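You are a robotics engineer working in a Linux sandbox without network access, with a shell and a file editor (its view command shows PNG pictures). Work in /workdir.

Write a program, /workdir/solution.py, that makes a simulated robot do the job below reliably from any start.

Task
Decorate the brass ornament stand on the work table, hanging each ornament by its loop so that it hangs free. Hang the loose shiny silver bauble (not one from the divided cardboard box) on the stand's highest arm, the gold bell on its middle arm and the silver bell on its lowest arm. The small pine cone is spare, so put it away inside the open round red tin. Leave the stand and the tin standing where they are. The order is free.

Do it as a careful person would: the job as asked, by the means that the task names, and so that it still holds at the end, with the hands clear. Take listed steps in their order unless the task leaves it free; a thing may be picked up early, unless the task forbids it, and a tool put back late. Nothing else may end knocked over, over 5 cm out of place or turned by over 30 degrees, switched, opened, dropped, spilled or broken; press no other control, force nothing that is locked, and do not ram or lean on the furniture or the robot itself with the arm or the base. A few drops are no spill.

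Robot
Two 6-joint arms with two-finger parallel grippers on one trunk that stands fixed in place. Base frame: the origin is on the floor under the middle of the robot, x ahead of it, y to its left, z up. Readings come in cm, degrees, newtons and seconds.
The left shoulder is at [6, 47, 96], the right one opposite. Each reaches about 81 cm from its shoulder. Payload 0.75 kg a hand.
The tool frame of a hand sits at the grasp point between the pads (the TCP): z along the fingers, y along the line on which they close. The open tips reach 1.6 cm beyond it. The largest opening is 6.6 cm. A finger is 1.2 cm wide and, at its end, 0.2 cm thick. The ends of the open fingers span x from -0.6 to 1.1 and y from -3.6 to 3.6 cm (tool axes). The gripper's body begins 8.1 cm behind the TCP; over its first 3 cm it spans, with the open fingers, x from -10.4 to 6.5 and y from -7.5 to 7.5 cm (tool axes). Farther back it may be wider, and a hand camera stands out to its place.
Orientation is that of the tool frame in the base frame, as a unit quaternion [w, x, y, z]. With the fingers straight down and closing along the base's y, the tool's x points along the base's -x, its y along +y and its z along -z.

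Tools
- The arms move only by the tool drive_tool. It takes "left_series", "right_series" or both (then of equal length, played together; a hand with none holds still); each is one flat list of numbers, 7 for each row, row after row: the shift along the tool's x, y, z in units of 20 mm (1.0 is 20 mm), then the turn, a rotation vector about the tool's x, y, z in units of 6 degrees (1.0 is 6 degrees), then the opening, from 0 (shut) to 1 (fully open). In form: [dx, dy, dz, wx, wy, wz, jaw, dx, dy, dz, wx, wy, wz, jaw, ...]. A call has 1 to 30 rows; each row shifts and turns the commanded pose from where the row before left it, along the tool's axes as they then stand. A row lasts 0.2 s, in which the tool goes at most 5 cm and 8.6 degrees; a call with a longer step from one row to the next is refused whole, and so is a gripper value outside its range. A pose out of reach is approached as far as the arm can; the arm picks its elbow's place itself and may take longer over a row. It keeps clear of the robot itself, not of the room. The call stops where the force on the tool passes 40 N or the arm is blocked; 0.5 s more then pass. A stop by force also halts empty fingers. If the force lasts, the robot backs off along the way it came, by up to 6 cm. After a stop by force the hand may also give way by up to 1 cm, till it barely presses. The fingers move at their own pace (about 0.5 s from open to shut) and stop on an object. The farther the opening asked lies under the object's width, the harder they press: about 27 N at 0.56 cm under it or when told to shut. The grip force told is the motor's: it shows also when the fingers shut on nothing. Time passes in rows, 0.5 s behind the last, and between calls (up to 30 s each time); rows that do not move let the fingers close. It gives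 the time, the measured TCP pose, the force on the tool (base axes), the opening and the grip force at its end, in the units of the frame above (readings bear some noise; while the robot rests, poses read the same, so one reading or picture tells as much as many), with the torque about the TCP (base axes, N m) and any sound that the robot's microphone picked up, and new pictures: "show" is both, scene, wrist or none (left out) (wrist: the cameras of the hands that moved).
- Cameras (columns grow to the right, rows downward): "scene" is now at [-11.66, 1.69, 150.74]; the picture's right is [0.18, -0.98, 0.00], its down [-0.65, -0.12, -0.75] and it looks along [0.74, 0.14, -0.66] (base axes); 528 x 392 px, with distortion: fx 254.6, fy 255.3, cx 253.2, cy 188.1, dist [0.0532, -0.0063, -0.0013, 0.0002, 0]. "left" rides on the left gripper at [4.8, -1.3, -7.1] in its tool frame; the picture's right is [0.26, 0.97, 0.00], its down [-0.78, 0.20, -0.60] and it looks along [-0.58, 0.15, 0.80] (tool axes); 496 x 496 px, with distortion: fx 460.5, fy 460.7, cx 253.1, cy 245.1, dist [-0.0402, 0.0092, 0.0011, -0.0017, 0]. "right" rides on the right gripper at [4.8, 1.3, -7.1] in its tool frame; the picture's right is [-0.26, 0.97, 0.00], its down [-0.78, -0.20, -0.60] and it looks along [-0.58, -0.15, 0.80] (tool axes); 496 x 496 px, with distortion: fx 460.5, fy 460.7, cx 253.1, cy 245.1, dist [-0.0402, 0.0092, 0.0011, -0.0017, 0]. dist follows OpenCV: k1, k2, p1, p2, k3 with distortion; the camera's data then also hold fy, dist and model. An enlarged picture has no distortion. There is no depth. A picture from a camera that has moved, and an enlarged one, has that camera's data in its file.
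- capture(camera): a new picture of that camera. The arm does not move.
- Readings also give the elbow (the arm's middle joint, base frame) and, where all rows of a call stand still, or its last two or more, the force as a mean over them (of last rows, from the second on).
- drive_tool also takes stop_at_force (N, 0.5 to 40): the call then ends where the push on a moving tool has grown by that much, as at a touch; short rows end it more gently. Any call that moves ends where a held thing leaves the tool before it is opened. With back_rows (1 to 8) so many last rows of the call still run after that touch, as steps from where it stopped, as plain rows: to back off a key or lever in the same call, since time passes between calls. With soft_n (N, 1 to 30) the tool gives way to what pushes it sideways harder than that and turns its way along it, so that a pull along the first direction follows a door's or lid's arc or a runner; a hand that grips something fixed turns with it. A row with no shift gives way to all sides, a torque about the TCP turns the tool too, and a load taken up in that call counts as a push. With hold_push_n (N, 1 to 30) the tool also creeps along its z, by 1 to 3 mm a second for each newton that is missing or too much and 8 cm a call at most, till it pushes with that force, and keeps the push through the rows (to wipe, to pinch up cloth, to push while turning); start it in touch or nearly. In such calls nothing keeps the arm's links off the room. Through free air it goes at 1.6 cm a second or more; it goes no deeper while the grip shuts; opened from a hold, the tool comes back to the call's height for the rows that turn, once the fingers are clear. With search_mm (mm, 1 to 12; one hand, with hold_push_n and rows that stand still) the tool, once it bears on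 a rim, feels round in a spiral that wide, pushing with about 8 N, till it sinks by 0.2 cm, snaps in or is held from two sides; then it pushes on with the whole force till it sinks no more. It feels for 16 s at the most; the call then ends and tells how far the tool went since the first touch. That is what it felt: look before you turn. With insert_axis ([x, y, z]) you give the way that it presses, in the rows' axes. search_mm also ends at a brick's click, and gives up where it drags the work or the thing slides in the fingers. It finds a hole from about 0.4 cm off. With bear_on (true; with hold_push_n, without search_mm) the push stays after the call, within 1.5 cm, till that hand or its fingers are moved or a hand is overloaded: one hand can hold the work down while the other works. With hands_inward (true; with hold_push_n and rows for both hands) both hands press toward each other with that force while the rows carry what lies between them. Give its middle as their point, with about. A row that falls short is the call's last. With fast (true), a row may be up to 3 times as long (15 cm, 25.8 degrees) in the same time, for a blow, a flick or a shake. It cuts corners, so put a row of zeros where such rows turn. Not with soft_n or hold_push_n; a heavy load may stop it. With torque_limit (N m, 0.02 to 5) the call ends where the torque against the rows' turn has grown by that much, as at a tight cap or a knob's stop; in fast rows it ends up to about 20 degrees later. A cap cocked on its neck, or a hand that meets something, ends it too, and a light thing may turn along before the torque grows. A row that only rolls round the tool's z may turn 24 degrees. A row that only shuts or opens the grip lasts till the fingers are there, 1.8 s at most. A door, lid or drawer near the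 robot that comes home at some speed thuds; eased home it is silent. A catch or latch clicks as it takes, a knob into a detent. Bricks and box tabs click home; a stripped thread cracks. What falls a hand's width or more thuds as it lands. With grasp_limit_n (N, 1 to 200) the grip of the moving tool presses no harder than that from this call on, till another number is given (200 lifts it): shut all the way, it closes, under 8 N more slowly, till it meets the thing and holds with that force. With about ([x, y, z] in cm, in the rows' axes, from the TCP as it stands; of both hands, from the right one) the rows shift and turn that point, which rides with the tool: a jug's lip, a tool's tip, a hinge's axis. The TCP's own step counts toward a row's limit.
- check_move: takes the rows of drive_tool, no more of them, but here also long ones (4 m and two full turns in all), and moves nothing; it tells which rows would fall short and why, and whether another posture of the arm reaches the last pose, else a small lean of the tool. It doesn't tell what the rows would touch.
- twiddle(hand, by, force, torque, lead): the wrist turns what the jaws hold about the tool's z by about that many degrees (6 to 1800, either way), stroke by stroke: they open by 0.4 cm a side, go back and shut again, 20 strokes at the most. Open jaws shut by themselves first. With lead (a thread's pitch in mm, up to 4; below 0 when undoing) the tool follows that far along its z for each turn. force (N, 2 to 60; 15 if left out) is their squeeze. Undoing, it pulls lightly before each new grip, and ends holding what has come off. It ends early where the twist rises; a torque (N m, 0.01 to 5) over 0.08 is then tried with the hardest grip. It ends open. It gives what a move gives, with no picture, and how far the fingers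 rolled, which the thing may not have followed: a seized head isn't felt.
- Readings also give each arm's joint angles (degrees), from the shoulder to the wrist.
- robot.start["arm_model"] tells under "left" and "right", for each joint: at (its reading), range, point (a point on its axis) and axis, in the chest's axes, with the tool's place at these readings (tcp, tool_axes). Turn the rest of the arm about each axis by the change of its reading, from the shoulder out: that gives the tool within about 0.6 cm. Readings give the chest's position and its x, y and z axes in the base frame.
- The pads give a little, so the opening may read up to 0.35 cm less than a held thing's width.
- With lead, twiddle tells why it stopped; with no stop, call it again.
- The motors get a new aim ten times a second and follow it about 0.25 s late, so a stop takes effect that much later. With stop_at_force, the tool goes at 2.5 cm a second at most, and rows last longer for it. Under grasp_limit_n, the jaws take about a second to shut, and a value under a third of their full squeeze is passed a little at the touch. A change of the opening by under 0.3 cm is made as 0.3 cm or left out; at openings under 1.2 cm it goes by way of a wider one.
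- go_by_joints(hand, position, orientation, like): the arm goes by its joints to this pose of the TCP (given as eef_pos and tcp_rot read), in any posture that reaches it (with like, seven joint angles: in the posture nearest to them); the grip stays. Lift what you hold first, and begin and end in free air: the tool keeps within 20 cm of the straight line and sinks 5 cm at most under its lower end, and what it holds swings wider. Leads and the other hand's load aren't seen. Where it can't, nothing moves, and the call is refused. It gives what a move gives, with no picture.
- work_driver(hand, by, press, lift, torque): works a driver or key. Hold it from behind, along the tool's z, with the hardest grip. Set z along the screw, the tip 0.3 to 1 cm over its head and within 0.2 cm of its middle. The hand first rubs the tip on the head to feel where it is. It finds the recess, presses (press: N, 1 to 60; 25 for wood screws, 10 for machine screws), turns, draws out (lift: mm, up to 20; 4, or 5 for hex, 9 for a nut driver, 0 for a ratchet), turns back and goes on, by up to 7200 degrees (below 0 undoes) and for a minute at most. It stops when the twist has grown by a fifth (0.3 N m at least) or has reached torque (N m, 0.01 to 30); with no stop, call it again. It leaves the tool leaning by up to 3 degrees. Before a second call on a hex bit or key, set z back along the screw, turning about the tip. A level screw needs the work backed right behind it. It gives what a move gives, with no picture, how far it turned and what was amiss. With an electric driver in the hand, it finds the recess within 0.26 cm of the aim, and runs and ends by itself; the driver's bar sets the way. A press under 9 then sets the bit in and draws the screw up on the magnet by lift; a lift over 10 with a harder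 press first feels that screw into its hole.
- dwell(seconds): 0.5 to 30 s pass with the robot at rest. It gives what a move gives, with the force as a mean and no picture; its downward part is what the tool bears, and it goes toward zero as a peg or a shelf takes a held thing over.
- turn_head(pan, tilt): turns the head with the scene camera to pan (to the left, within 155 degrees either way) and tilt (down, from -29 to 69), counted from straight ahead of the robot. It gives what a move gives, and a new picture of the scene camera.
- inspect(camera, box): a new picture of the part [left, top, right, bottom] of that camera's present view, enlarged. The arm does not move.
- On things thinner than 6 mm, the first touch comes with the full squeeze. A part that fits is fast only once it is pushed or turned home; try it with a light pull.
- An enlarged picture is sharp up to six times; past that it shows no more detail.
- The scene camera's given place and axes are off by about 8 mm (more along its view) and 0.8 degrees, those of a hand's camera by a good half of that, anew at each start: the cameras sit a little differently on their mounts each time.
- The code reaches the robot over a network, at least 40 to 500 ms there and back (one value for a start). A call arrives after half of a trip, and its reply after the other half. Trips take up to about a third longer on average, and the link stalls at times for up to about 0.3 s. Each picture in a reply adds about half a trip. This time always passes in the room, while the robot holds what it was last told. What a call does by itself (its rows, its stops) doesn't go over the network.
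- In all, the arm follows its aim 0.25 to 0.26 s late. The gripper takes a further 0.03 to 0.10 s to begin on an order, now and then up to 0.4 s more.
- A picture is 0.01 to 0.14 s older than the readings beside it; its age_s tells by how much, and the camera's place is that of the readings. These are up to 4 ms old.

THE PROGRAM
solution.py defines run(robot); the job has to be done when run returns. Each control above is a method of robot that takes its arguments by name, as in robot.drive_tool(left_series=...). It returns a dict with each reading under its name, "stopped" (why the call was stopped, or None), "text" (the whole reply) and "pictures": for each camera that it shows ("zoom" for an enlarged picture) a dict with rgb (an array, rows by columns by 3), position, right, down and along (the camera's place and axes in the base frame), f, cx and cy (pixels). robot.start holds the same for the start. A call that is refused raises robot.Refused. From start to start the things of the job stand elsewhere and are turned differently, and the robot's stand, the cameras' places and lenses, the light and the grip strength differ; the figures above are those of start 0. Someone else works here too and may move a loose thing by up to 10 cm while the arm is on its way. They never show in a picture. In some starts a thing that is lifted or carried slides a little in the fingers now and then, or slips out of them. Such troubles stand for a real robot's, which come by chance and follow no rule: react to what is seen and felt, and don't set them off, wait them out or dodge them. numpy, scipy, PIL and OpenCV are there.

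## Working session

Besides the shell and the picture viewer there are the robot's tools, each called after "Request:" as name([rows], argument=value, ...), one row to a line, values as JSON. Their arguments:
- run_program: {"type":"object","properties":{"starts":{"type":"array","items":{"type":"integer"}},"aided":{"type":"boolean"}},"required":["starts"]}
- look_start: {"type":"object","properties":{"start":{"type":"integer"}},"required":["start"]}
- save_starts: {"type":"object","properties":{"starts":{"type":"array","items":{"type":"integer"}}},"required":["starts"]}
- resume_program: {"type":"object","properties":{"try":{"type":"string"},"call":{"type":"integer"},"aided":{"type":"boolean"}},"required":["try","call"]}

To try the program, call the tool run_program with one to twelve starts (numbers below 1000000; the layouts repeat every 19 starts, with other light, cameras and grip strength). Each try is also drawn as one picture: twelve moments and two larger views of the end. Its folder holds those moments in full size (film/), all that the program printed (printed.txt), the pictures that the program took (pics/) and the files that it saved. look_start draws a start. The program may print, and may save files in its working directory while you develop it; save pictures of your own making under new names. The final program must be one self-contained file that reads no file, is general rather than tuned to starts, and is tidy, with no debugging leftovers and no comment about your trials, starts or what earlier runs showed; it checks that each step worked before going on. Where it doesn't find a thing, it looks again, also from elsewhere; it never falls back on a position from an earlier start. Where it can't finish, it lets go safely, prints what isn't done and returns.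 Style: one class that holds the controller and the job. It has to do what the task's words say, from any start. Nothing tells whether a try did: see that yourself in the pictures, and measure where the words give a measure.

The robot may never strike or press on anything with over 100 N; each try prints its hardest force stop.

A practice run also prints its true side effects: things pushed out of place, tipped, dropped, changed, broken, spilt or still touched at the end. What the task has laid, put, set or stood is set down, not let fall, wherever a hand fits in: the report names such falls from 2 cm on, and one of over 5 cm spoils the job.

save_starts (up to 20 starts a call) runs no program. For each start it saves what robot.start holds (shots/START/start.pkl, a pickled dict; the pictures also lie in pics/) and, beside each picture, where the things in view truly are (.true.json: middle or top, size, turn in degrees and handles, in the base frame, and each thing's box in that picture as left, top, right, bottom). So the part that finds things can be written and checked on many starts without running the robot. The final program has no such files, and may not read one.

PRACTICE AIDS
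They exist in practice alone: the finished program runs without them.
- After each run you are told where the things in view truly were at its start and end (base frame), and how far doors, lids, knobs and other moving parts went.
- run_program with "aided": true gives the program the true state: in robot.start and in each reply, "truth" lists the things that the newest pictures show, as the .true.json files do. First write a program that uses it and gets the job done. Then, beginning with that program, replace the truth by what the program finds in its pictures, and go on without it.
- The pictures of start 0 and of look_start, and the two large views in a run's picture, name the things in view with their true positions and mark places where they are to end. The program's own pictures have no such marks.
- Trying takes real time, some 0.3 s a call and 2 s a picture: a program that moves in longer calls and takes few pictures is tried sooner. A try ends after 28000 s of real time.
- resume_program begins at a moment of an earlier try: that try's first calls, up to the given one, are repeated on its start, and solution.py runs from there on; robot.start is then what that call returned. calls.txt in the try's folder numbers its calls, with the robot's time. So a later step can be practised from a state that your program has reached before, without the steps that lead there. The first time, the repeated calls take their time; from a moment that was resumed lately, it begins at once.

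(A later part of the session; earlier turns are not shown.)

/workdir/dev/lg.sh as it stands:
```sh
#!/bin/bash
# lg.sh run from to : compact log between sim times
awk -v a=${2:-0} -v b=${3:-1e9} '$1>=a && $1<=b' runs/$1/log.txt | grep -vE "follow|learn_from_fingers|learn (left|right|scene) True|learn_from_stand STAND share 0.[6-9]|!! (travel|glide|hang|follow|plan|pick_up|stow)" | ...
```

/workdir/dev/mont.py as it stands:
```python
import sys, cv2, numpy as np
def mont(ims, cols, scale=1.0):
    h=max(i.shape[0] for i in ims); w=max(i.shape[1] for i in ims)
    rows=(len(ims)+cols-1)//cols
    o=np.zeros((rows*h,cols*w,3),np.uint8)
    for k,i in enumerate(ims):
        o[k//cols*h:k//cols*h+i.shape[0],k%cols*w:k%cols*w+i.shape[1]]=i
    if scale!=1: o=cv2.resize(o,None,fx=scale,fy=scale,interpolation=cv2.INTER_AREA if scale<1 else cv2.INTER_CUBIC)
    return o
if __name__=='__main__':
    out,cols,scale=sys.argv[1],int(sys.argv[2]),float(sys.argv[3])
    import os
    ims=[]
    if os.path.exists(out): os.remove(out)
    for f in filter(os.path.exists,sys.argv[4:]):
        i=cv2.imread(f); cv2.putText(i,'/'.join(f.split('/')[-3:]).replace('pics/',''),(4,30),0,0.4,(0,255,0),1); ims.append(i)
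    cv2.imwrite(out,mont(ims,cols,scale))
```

Request:
run_program(starts=[100,101,102,103,104,105,106,107,108,109,110,111])

```text
start 100: the program ran to its end; ended at 399 s after 149 calls; force stops 0; side effects: none; picture: runs/013_start100/film.png
truly, at the start (base frame, cm): shiny silver bauble middle [69.3, 21.3, 78.1], turned 135.0 degrees; top arm of the stand top [48.8, 3.5, 109.2], turned -135.0 degrees; gold bell ornament middle [58.0, 12.7, 80.6], turned 135.0 degrees; middle arm of the stand top [56.1, 5.2, 102.2], turned 160.0 degrees; silver bell ornament middle [38.5, -7.2, 80.6], turned 68.0 degrees; low arm of the stand top [47.2, -3.8, 96.2], turned -70.0 degrees; pine cone ornament middle [34.9, -14.4, 81.0], turned -133.0 degrees; round tin middle [47.7, -24.0, 78.7], turned 11.0 degrees
truly, at the end (base frame, cm): shiny silver bauble middle [48.6, 3.6, 104.2], turned 51.0 degrees; top arm of the stand top [48.7, 3.5, 109.2], turned -135.0 degrees; gold bell ornament middle [55.9, 4.7, 98.0], turned 140.0 degrees; middle arm of the stand top [56.1, 5.2, 102.2], turned 160.0 degrees; silver bell ornament middle [46.6, -4.0, 92.0], turned 125.0 degrees; low arm of the stand top [47.1, -3.8, 96.2], turned -70.0 degrees; pine cone ornament middle [47.7, -24.0, 81.4], turned -122.0 degrees; round tin middle [47.7, -24.0, 78.7], turned 11.0 degrees
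truly, parts that move: right back drawer slides from 0 (shut) to 320 (open) mm: 0 at the start, 0 to 0 on the way, 0 at the end

start 101: the program ran to its end; ended at 400 s after 148 calls; force stops 0; side effects: none; picture: runs/013_start101/film.png
truly, at the start (base frame, cm): shiny silver bauble middle [65.8, 17.7, 78.1], turned 135.0 degrees; top arm of the stand top [45.3, 0.0, 109.2], turned -135.0 degrees; gold bell ornament middle [54.4, 9.2, 80.6], turned 135.0 degrees; middle arm of the stand top [52.6, 1.6, 102.2], turned 160.0 degrees; silver bell ornament middle [35.4, -9.9, 80.6], turned 135.0 degrees; low arm of the stand top [43.6, -7.3, 96.2], turned -70.0 degrees; pine cone ornament middle [30.5, -19.0, 81.0], turned -37.0 degrees; round tin middle [43.1, -26.0, 78.7], turned -7.0 degrees; brass ornament stand middle [49.0, -3.7, 95.2], turned -45.0 degrees
truly, at the end (base frame, cm): shiny silver bauble middle [45.1, 0.1, 104.2], turned 45.0 degrees; top arm of the stand top [45.3, 0.0, 109.2], turned -135.0 degrees; gold bell ornament middle [52.7, 1.8, 98.0], turned 141.0 degrees; middle arm of the stand top [52.6, 1.6, 102.2], turned 160.0 degrees; silver bell ornament middle [43.4, -7.4, 92.0], turned 142.0 degrees; low arm of the stand top [43.6, -7.3, 96.2], turned -70.0 degrees; pine cone ornament middle [42.6, -25.9, 81.4], turned -59.0 degrees; round tin middle [43.1, -26.0, 78.7], turned -7.0 degrees
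truly, parts that move: right back drawer slides from 0 (shut) to 320 (open) mm: 0 at the start, 0 to 0 on the way, 0 at the end

start 102: the program ran to its end; ended at 390 s after 151 calls; force stops 0; side effects: none; picture: runs/013_start102/film.png
truly, at the start (base frame, cm): shiny silver bauble middle [76.4, 28.3, 78.1], turned 135.0 degrees; top arm of the stand top [55.9, 10.6, 109.2], turned -135.0 degrees; gold bell ornament middle [65.1, 19.8, 80.6], turned 135.0 degrees; middle arm of the stand top [63.2, 12.2, 102.2], turned 160.0 degrees; silver bell ornament middle [45.8, -1.1, 80.6], turned -170.0 degrees; low arm of the stand top [54.2, 3.3, 96.2], turned -70.0 degrees; pine cone ornament middle [42.0, -9.1, 81.0], turned -30.0 degrees; round tin middle [65.1, -22.3, 78.7], turned 35.0 degrees
truly, at the end (base frame, cm): shiny silver bauble middle [55.6, 10.8, 104.2], turned 54.0 degrees; top arm of the stand top [55.8, 10.6, 109.2], turned -135.0 degrees; gold bell ornament middle [62.7, 11.3, 98.0], turned 135.0 degrees; middle arm of the stand top [63.1, 12.3, 102.2], turned 160.0 degrees; silver bell ornament middle [53.6, 3.0, 92.0], turned -85.0 degrees; low arm of the stand top [54.2, 3.2, 96.2], turned -70.0 degrees; pine cone ornament middle [64.9, -22.4, 81.4], turned -79.0 degrees; round tin middle [65.1, -22.3, 78.7], turned 35.0 degrees
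truly, parts that move: right back drawer slides from 0 (shut) to 320 (open) mm: 0 at the start, 0 to 0 on the way, 0 at the end

start 103: the program ran to its end; ended at 387 s after 153 calls; force stops 0; side effects: none; picture: runs/013_start103/film.png
truly, at the start (base frame, cm): shiny silver bauble middle [76.4, 28.3, 78.1], turned 135.0 degrees; top arm of the stand top [55.9, 10.6, 109.2], turned -135.0 degrees; gold bell ornament middle [65.1, 22.6, 80.6], turned -129.0 degrees; middle arm of the stand top [63.2, 12.2, 102.2], turned 160.0 degrees; silver bell ornament middle [46.0, 0.7, 80.6], turned 135.0 degrees; low arm of the stand top [54.2, 3.3, 96.2], turned -70.0 degrees; pine cone ornament middle [48.2, -6.9, 81.0], turned -119.0 degrees; round tin middle [65.3, -16.8, 78.7], turned 83.0 degrees
truly, at the end (base frame, cm): shiny silver bauble middle [55.8, 10.7, 104.2], turned 32.0 degrees; top arm of the stand top [55.9, 10.6, 109.2], turned -135.0 degrees; gold bell ornament middle [63.3, 12.5, 98.0], turned 162.0 degrees; middle arm of the stand top [63.2, 12.2, 102.2], turned 160.0 degrees; silver bell ornament middle [52.9, 2.7, 92.0], turned 104.0 degrees; low arm of the stand top [54.2, 3.3, 96.2], turned -70.0 degrees; pine cone ornament middle [64.6, -16.8, 81.4], turned -142.0 degrees; round tin middle [65.3, -16.7, 78.7], turned 83.0 degrees
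truly, parts that move: right back drawer slides from 0 (shut) to 320 (open) mm: 0 at the start, 0 to 0 on the way, 0 at the end

start 104: the program ran to its end; ended at 418 s after 147 calls; force stops 0; side effects: none; picture: runs/013_start104/film.png
truly, at the start (base frame, cm): shiny silver bauble middle [69.3, 21.3, 78.1], turned 135.0 degrees; top arm of the stand top [48.8, 3.5, 109.2], turned -135.0 degrees; gold bell ornament middle [58.0, 12.7, 80.6], turned 135.0 degrees; middle arm of the stand top [56.1, 5.2, 102.2], turned 160.0 degrees; silver bell ornament middle [39.0, -8.6, 80.6], turned 29.0 degrees; low arm of the stand top [47.2, -3.8, 96.2], turned -70.0 degrees; pine cone ornament middle [35.4, -15.0, 81.0], turned -49.0 degrees; round tin middle [55.6, -20.6, 78.7], turned 53.0 degrees
truly, at the end (base frame, cm): shiny silver bauble middle [48.7, 3.6, 104.2], turned 48.0 degrees; top arm of the stand top [48.7, 3.5, 109.2], turned -135.0 degrees; gold bell ornament middle [56.1, 5.2, 98.0], turned 145.0 degrees; middle arm of the stand top [56.1, 5.2, 102.2], turned 160.0 degrees; silver bell ornament middle [46.7, -4.0, 92.0], turned 110.0 degrees; low arm of the stand top [47.1, -3.8, 96.2], turned -70.0 degrees; pine cone ornament middle [55.8, -20.4, 81.4], turned -79.0 degrees; round tin middle [55.6, -20.6, 78.7], turned 53.0 degrees
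truly, parts that move: right back drawer slides from 0 (shut) to 320 (open) mm: 0 at the start, 0 to 0 on the way, 0 at the end

start 105: the program ran to its end; ended at 449 s after 156 calls; force stops 0; side effects: none; picture: runs/013_start105/film.png
truly, at the start (base frame, cm): shiny silver bauble middle [76.4, 28.3, 78.1], turned 135.0 degrees; top arm of the stand top [55.9, 10.6, 109.2], turned -135.0 degrees; gold bell ornament middle [66.4, 20.3, 80.6], turned 126.0 degrees; middle arm of the stand top [63.2, 12.2, 102.2], turned 160.0 degrees; silver bell ornament middle [47.3, -3.3, 80.6], turned -123.0 degrees; low arm of the stand top [54.2, 3.3, 96.2], turned -70.0 degrees; pine cone ornament middle [47.9, -14.4, 81.0], turned 142.0 degrees; round tin middle [59.4, -23.8, 78.7], turned 70.0 degrees
truly, at the end (base frame, cm): shiny silver bauble middle [55.4, 10.6, 104.5], turned 53.0 degrees; top arm of the stand top [55.9, 10.5, 109.2], turned -134.0 degrees; gold bell ornament middle [63.1, 11.8, 98.0], turned 144.0 degrees; middle arm of the stand top [63.2, 12.2, 102.2], turned 161.0 degrees; silver bell ornament middle [54.6, 3.2, 92.0], turned -71.0 degrees; low arm of the stand top [54.4, 3.1, 96.2], turned -69.0 degrees; pine cone ornament middle [58.7, -23.5, 81.4], turned 121.0 degrees; round tin middle [59.4, -23.8, 78.7], turned 70.0 degrees
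truly, parts that move: right back drawer slides from 0 (shut) to 320 (open) mm: 0 at the start, 0 to 0 on the way, 0 at the end

start 106: the program ran to its end; ended at 423 s after 151 calls; force stops 0; side effects: none; picture: runs/013_start106/film.png
truly, at the start (base frame, cm): shiny silver bauble middle [76.4, 28.3, 78.1], turned 135.0 degrees; top arm of the stand top [55.9, 10.6, 109.2], turned -135.0 degrees; gold bell ornament middle [65.8, 21.8, 80.6], turned 43.0 degrees; middle arm of the stand top [63.2, 12.2, 102.2], turned 160.0 degrees; silver bell ornament middle [46.0, 0.7, 80.6], turned 135.0 degrees; low arm of the stand top [54.2, 3.3, 96.2], turned -70.0 degrees; pine cone ornament middle [44.6, -8.1, 81.0], turned 65.0 degrees; round tin middle [57.5, -23.0, 78.7], turned -173.0 degrees
truly, at the end (base frame, cm): shiny silver bauble middle [55.5, 10.9, 104.2], turned 57.0 degrees; top arm of the stand top [55.8, 10.6, 109.2], turned -135.0 degrees; gold bell ornament middle [62.9, 11.6, 98.0], turned -27.0 degrees; middle arm of the stand top [63.1, 12.3, 102.2], turned 160.0 degrees; silver bell ornament middle [53.4, 2.9, 92.0], turned 104.0 degrees; low arm of the stand top [54.2, 3.3, 96.2], turned -70.0 degrees; pine cone ornament middle [57.3, -22.9, 81.4], turned 59.0 degrees; round tin middle [57.5, -23.0, 78.7], turned -173.0 degrees
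truly, parts that move: right back drawer slides from 0 (shut) to 320 (open) mm: 0 at the start, 0 to 0 on the way, 0 at the end

start 107: the program ran to its end; ended at 387 s after 148 calls; force stops 0; side effects: none; picture: runs/013_start107/film.png
truly, at the start (base frame, cm): shiny silver bauble middle [72.9, 24.8, 78.1], turned 135.0 degrees; top arm of the stand top [52.3, 7.1, 109.2], turned -135.0 degrees; gold bell ornament middle [61.5, 16.3, 80.6], turned 135.0 degrees; middle arm of the stand top [59.7, 8.7, 102.2], turned 160.0 degrees; silver bell ornament middle [41.9, -3.5, 80.6], turned 27.0 degrees; low arm of the stand top [50.7, -0.3, 96.2], turned -70.0 degrees; pine cone ornament middle [39.2, -12.0, 81.0], turned 54.0 degrees; round tin middle [59.8, -26.1, 78.7], turned 26.0 degrees
truly, at the end (base frame, cm): shiny silver bauble middle [52.2, 7.1, 104.2], turned 59.0 degrees; top arm of the stand top [52.3, 7.1, 109.2], turned -135.0 degrees; gold bell ornament middle [59.6, 8.4, 98.0], turned 141.0 degrees; middle arm of the stand top [59.7, 8.7, 102.2], turned 160.0 degrees; silver bell ornament middle [50.6, -0.3, 92.0], turned 127.0 degrees; low arm of the stand top [50.7, -0.3, 96.2], turned -70.0 degrees; pine cone ornament middle [59.9, -25.8, 81.4], turned 18.0 degrees; round tin middle [59.8, -26.1, 78.7], turned 26.0 degrees
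truly, parts that move: right back drawer slides from 0 (shut) to 320 (open) mm: 0 at the start, 0 to 0 on the way, 0 at the end

start 108: the program ran to its end; ended at 382 s after 145 calls; force stops 0; side effects: none; picture: runs/013_start108/film.png
truly, at the start (base frame, cm): shiny silver bauble middle [65.8, 17.7, 78.1], turned 135.0 degrees; top arm of the stand top [45.3, 0.0, 109.2], turned -135.0 degrees; gold bell ornament middle [54.4, 9.2, 80.6], turned 135.0 degrees; middle arm of the stand top [52.6, 1.6, 102.2], turned 160.0 degrees; silver bell ornament middle [35.4, -9.9, 80.6], turned 135.0 degrees; low arm of the stand top [43.6, -7.3, 96.2], turned -70.0 degrees; pine cone ornament middle [34.6, -19.4, 81.0], turned 35.0 degrees; round tin middle [51.6, -29.3, 78.7], turned -87.0 degrees; brass ornament stand middle [49.0, -3.7, 95.2], turned -45.0 degrees
truly, at the end (base frame, cm): shiny silver bauble middle [45.4, 0.0, 104.2], turned 34.0 degrees; top arm of the stand top [45.3, 0.1, 109.2], turned -136.0 degrees; gold bell ornament middle [52.7, 1.9, 98.0], turned 139.0 degrees; middle arm of the stand top [52.6, 1.7, 102.2], turned 159.0 degrees; silver bell ornament middle [43.8, -7.1, 92.0], turned 133.0 degrees; low arm of the stand top [43.6, -7.2, 96.2], turned -71.0 degrees; pine cone ornament middle [51.5, -29.0, 81.4], turned 39.0 degrees; round tin middle [51.6, -29.3, 78.7], turned -87.0 degrees
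truly, parts that move: right back drawer slides from 0 (shut) to 320 (open) mm: 0 at the start, 0 to 0 on the way, 0 at the end

start 109: the program ran to its end; ended at 376 s after 148 calls; force stops 0; side effects: none; picture: runs/013_start109/film.png
truly, at the start (base frame, cm): shiny silver bauble middle [76.4, 28.3, 78.1], turned 135.0 degrees; top arm of the stand top [55.9, 10.6, 109.2], turned -135.0 degrees; gold bell ornament middle [67.7, 19.9, 80.6], turned -134.0 degrees; middle arm of the stand top [63.2, 12.2, 102.2], turned 160.0 degrees; silver bell ornament middle [46.0, 0.7, 80.6], turned 135.0 degrees; low arm of the stand top [54.2, 3.3, 96.2], turned -70.0 degrees; pine cone ornament middle [52.0, -7.6, 81.0], turned -83.0 degrees; round tin middle [60.0, -19.7, 78.7], turned -138.0 degrees
truly, at the end (base frame, cm): shiny silver bauble middle [56.0, 10.4, 104.3], turned 64.0 degrees; top arm of the stand top [55.9, 10.6, 109.2], turned -135.0 degrees; gold bell ornament middle [63.2, 12.4, 98.0], turned -170.0 degrees; middle arm of the stand top [63.2, 12.2, 102.2], turned 160.0 degrees; silver bell ornament middle [53.4, 3.0, 92.0], turned 113.0 degrees; low arm of the stand top [54.2, 3.3, 96.2], turned -70.0 degrees; pine cone ornament middle [59.8, -19.7, 81.4], turned -73.0 degrees; round tin middle [60.0, -19.7, 78.7], turned -138.0 degrees
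truly, parts that move: right back drawer slides from 0 (shut) to 320 (open) mm: 0 at the start, 0 to 0 on the way, 0 at the end

start 110: the program ran to its end; ended at 411 s after 163 calls; force stops 0; side effects: none; picture: runs/013_start110/film.png
truly, at the start (base frame, cm): shiny silver bauble middle [72.9, 24.8, 78.1], turned 135.0 degrees; gold bell ornament middle [62.2, 17.7, 80.6], turned -40.0 degrees; middle arm of the stand top [59.7, 8.7, 102.2], turned 160.0 degrees; silver bell ornament middle [42.4, -2.8, 80.6], turned 135.0 degrees; low arm of the stand top [50.7, -0.3, 96.2], turned -70.0 degrees; pine cone ornament middle [38.7, -10.3, 81.0], turned 56.0 degrees; round tin middle [51.8, -24.7, 78.7], turned 179.0 degrees
truly, at the end (base frame, cm): shiny silver bauble middle [52.7, 6.7, 104.3], turned 7.0 degrees; top arm of the stand top [52.3, 7.1, 109.2], turned -135.0 degrees; gold bell ornament middle [59.6, 8.6, 98.0], turned -39.0 degrees; middle arm of the stand top [59.7, 8.7, 102.2], turned 160.0 degrees; silver bell ornament middle [50.1, -0.5, 92.0], turned 126.0 degrees; low arm of the stand top [50.7, -0.3, 96.2], turned -70.0 degrees; pine cone ornament middle [51.7, -24.8, 81.4], turned 21.0 degrees; round tin middle [51.8, -24.7, 78.7], turned 179.0 degrees
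truly, parts that move: right back drawer slides from 0 (shut) to 320 (open) mm: 0 at the start, 0 to 0 on the way, 0 at the end

start 111: the program ran to its end; ended at 433 s after 146 calls; force stops 0; side effects: none; picture: runs/013_start111/film.png
truly, at the start (base frame, cm): shiny silver bauble middle [69.3, 21.3, 78.1], turned 135.0 degrees; top arm of the stand top [48.8, 3.5, 109.2], turned -135.0 degrees; gold bell ornament middle [58.0, 12.7, 80.6], turned 135.0 degrees; middle arm of the stand top [56.1, 5.2, 102.2], turned 160.0 degrees; silver bell ornament middle [38.9, -6.4, 80.6], turned 135.0 degrees; low arm of the stand top [47.2, -3.8, 96.2], turned -70.0 degrees; pine cone ornament middle [37.1, -14.6, 81.0], turned 157.0 degrees; round tin middle [55.0, -27.4, 78.7], turned -81.0 degrees
truly, at the end (base frame, cm): shiny silver bauble middle [48.5, 4.2, 104.2], turned 49.0 degrees; top arm of the stand top [49.0, 3.7, 109.2], turned -135.0 degrees; gold bell ornament middle [56.2, 5.0, 98.0], turned 141.0 degrees; middle arm of the stand top [56.3, 5.3, 102.2], turned 160.0 degrees; silver bell ornament middle [47.0, -3.8, 92.0], turned 141.0 degrees; low arm of the stand top [47.3, -3.6, 96.2], turned -70.0 degrees; pine cone ornament middle [55.0, -27.6, 81.4], turned 139.0 degrees; round tin middle [55.0, -27.4, 78.7], turned -81.0 degrees
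truly, parts that move: right back drawer slides from 0 (shut) to 320 (open) mm: 0 at the start, 0 to 0 on the way, 0 at the end
```

View /workdir/runs/013_start105/film.png

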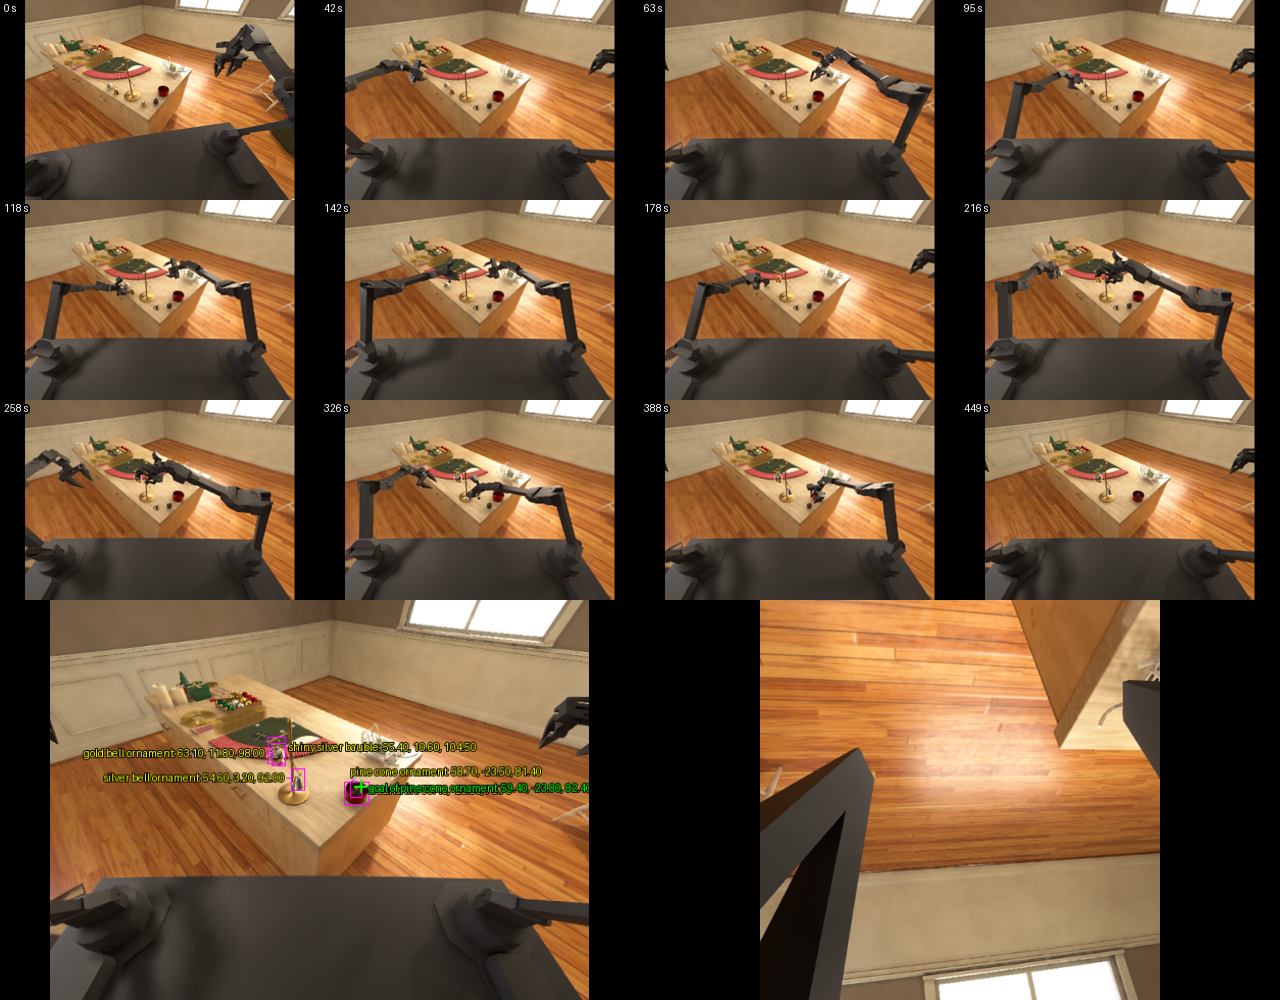

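```bash
cd /workdir; grep -c "" runs/013_*/printed.txt | tr '\n' ' '; echo; grep -h "!!" runs/013_*/log.txt | head; ls runs/013_start105 runs/013_start105/film | head -120 | tr '\n' ' '; echo; W=170 dev/lg.sh 013_start105 190 300
```

```text
runs/013_start100/printed.txt:0 runs/013_start101/printed.txt:0 runs/013_start102/printed.txt:0 runs/013_start103/printed.txt:0 runs/013_start104/printed.txt:0 runs/013_start105/printed.txt:0 runs/013_start106/printed.txt:0 runs/013_start107/printed.txt:0 runs/013_start108/printed.txt:0 runs/013_start109/printed.txt:0 runs/013_start110/printed.txt:0 runs/013_start111/printed.txt:0 
runs/013_start105: calls.txt film film.png log.txt o001_0_search.jpg o002_0_track_stand.jpg o003_0_track_stand.jpg o004_0_search.jpg o005_0_search.jpg o006_0_search.jpg o007_0_search.jpg o008_0_search.jpg o010_0_learn_from_stand.jpg o012_0_learn_from_stand.jpg o014_0_learn_from_stand.jpg o016_0_learn_from_stand.jpg o018_0_learn_from_stand.jpg o020_0_learn_from_stand.jpg o021_0_learn_from_stand.jpg o022_0_confirm.jpg o023_0_confirm.jpg o024_0_confirm.jpg o025_0_confirm.jpg o026_0_confirm.jpg o027_0_go_and_see.jpg o028_0_pick_up.jpg o029_0_pick_up.jpg o030_0_learn_from_stand.jpg o031_0_learn_from_stand.jpg o032_0_measure_grip.jpg o032_1_measure_grip.jpg o033_0_learn_from_stand.jpg o034_0_measure_grip.jpg o035_0_learn_from_stand.jpg o036_0_confirm.jpg o037_0_find_hanging.jpg o038_0_confirm.jpg o039_0_confirm.jpg o040_0_confirm.jpg o041_0_go_and_see.jpg o042_0_pick_up.jpg o043_0_pick_up.jpg o044_0_learn_from_stand.jpg o045_0_learn_from_stand.jpg o046_0_measure_grip.jpg o046_1_measure_grip.jpg o047_0_learn_from_stand.jpg o048_0_measure_grip.jpg o048_1_measure_grip.jpg o049_0_learn_from_stand.jpg o050_0_measure_grip.jpg o051_0_learn_from_stand.jpg o052_0_confirm.jpg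 o053_0_find_hanging.jpg o054_0_confirm.jpg o055_0_confirm.jpg o056_0_go_and_see.jpg o057_0_pick_up.jpg o058_0_pick_up.jpg o059_0_learn_from_stand.jpg o060_0_learn_from_stand.jpg o061_0_measure_grip.jpg o062_0_learn_from_stand.jpg o063_0_measure_grip.jpg o064_0_learn_from_stand.jpg o065_0_measure_grip.jpg o066_0_learn_from_stand.jpg o067_0_measure_grip.jpg o068_0_learn_from_stand.jpg o069_0_confirm.jpg o070_0_find_hanging.jpg o071_0_confirm.jpg o072_0_go_and_see.jpg o073_0_pick_up.jpg o074_0_pick_up.jpg o075_0_stow.jpg o076_0_stow.jpg o076_1_stow.jpg o077_0_stow.jpg o078_0_stow.jpg o078_1_stow.jpg o079_0_learn_from_stand.jpg o080_0_confirm.jpg o081_0_learn_from_stand.jpg o082_0_confirm.jpg o083_0_find_hanging.jpg o084_0_find_hanging.jpg o085_0_find_hanging.jpg o086_0_learn_from_stand.jpg o087_0_find_hanging.jpg pics printed.txt rec.pkl solution.py  runs/013_start105/film: 00_0s.png 01_42s.png 02_63s.png 03_95s.png 04_118s.png 05_142s.png 06_178s.png 07_216s.png 08_258s.png 09_326s.png 10_388s.png 11_449s.png 
193.4 c60 watch right [-29.43 -2.96 40.23]
193.4 c60 pick_up left silver bauble
193.4 c61 42 pick_up BAUBLE 0.67 w0.38 s1.00 n 1 d [0.5 0.1 -0.2 -0.1 0.3 -0.1]
198.5 c64 43 pick_up BAUBLE 0.69 w0.51 s0.89 n 1 d [-0.2 0 0.1 0.4 0.2 -0.8]
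205.4 c66 jaw left 0 -> 5.76 12.8
208.3 c67 hang left silver bauble
227.6 c73 46 measure_grip BAUBLE 0.71 w0.69 s0.83 n 2 d [-0 1.2 -1.1 4.3 -2.7 -9.9]
227.6 c73 grip True change [-0.11 -0.54 -1.29 8.1 -6.59 -3.74] loop in arm [14.24 -0.16 -0.66]
233.3 c76 48 measure_grip BAUBLE 0.70 w0.78 s0.81 n 2 d [0 -0 0 -0.8 1.4 0.3]
233.3 c76 grip True change [0.13 0.1 0 -1.07 0.99 -0.77] loop in arm [13.43 -0.31 0.43]
240.7 c78 50 measure_grip BAUBLE 0.69 w0.67 s0.80 n 1 d [0.2 -0 -0.1 -0.2 0.6 -0.1]
240.7 c78 grip True change [0.23 -0 -0.05 -0.23 0.34 -0.43] loop in arm [7.19 -0.16 0.51]
244.5 c79 let_go left silver bauble
246.7 c80 jaw left 6.6 -> 6.55 0.0
270.4 c89 52 confirm TIN 0.83 w0.00 s1.00 n 1 at [58.58 -23.98 76.28] axis [0 -0.01 1]
270.4 c89 53 find_hanging BAUBLE 0.80 w0.77 s0.96 n 1 d [-2.2 2.5 0.2 4.3 -6.3 56.7]
270.4 c89 54 confirm BELL 0.75 w0.86 s1.00 n 1 at [46.89 -3.41 76.11] axis [-0.01 -0 1]
270.4 c89 55 confirm CONE 0.76 w0.70 s1.00 n 1 at [47.44 -14.55 76.09] axis [-0 -0.01 1]
270.4 c89 surveyed [('tin', 'seen'), ('silver bauble', 'done'), ('silver bell', 'seen'), ('pine cone', 'seen')]
270.4 c89 handle silver bell
270.4 c89 plan silver bell right True cost 4.1 | pick head -3 pitch 37 | goal head 54 pitch 46 tilt 10 yaw 0 q [62 53 74 -73 48 115] [46 48 55 7 34 -5] cpu 0.2
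283.7 c92 56 go_and_see BELL 0.72 w0.84 s1.00 n 1 at [47.12 -3.42 75.91] axis [-0.01 0 1]
283.7 c92 plan silver bell right True cost 4.2 | pick head -4 pitch 37 | goal head 54 pitch 46 tilt 10 yaw 0 q [62 54 74 -73 49 114] [46 48 55 7 34 -5] cpu 0.2
296.7 c95 watch left [-0.96 34.8 18]
296.7 c95 pick_up right silver bell
296.7 c96 57 pick_up BELL 0.75 w0.73 s0.76 n 1 d [-0.2 0 -0 0.6 0.8 0.3]
299.6 c98 58 pick_up BELL 0.70 w0.68 s0.79 n 1 d [0.2 -0.1 -0 -1 -0.4 0.1]
```

```bash
cd /workdir; python3 dev/mont.py v/m.png 4 1 runs/013_start105/o053_0*.jpg runs/013_start105/o08[3457]_0*.jpg runs/013_start110/*find_hanging.jpg
```

```text
(no output)
```

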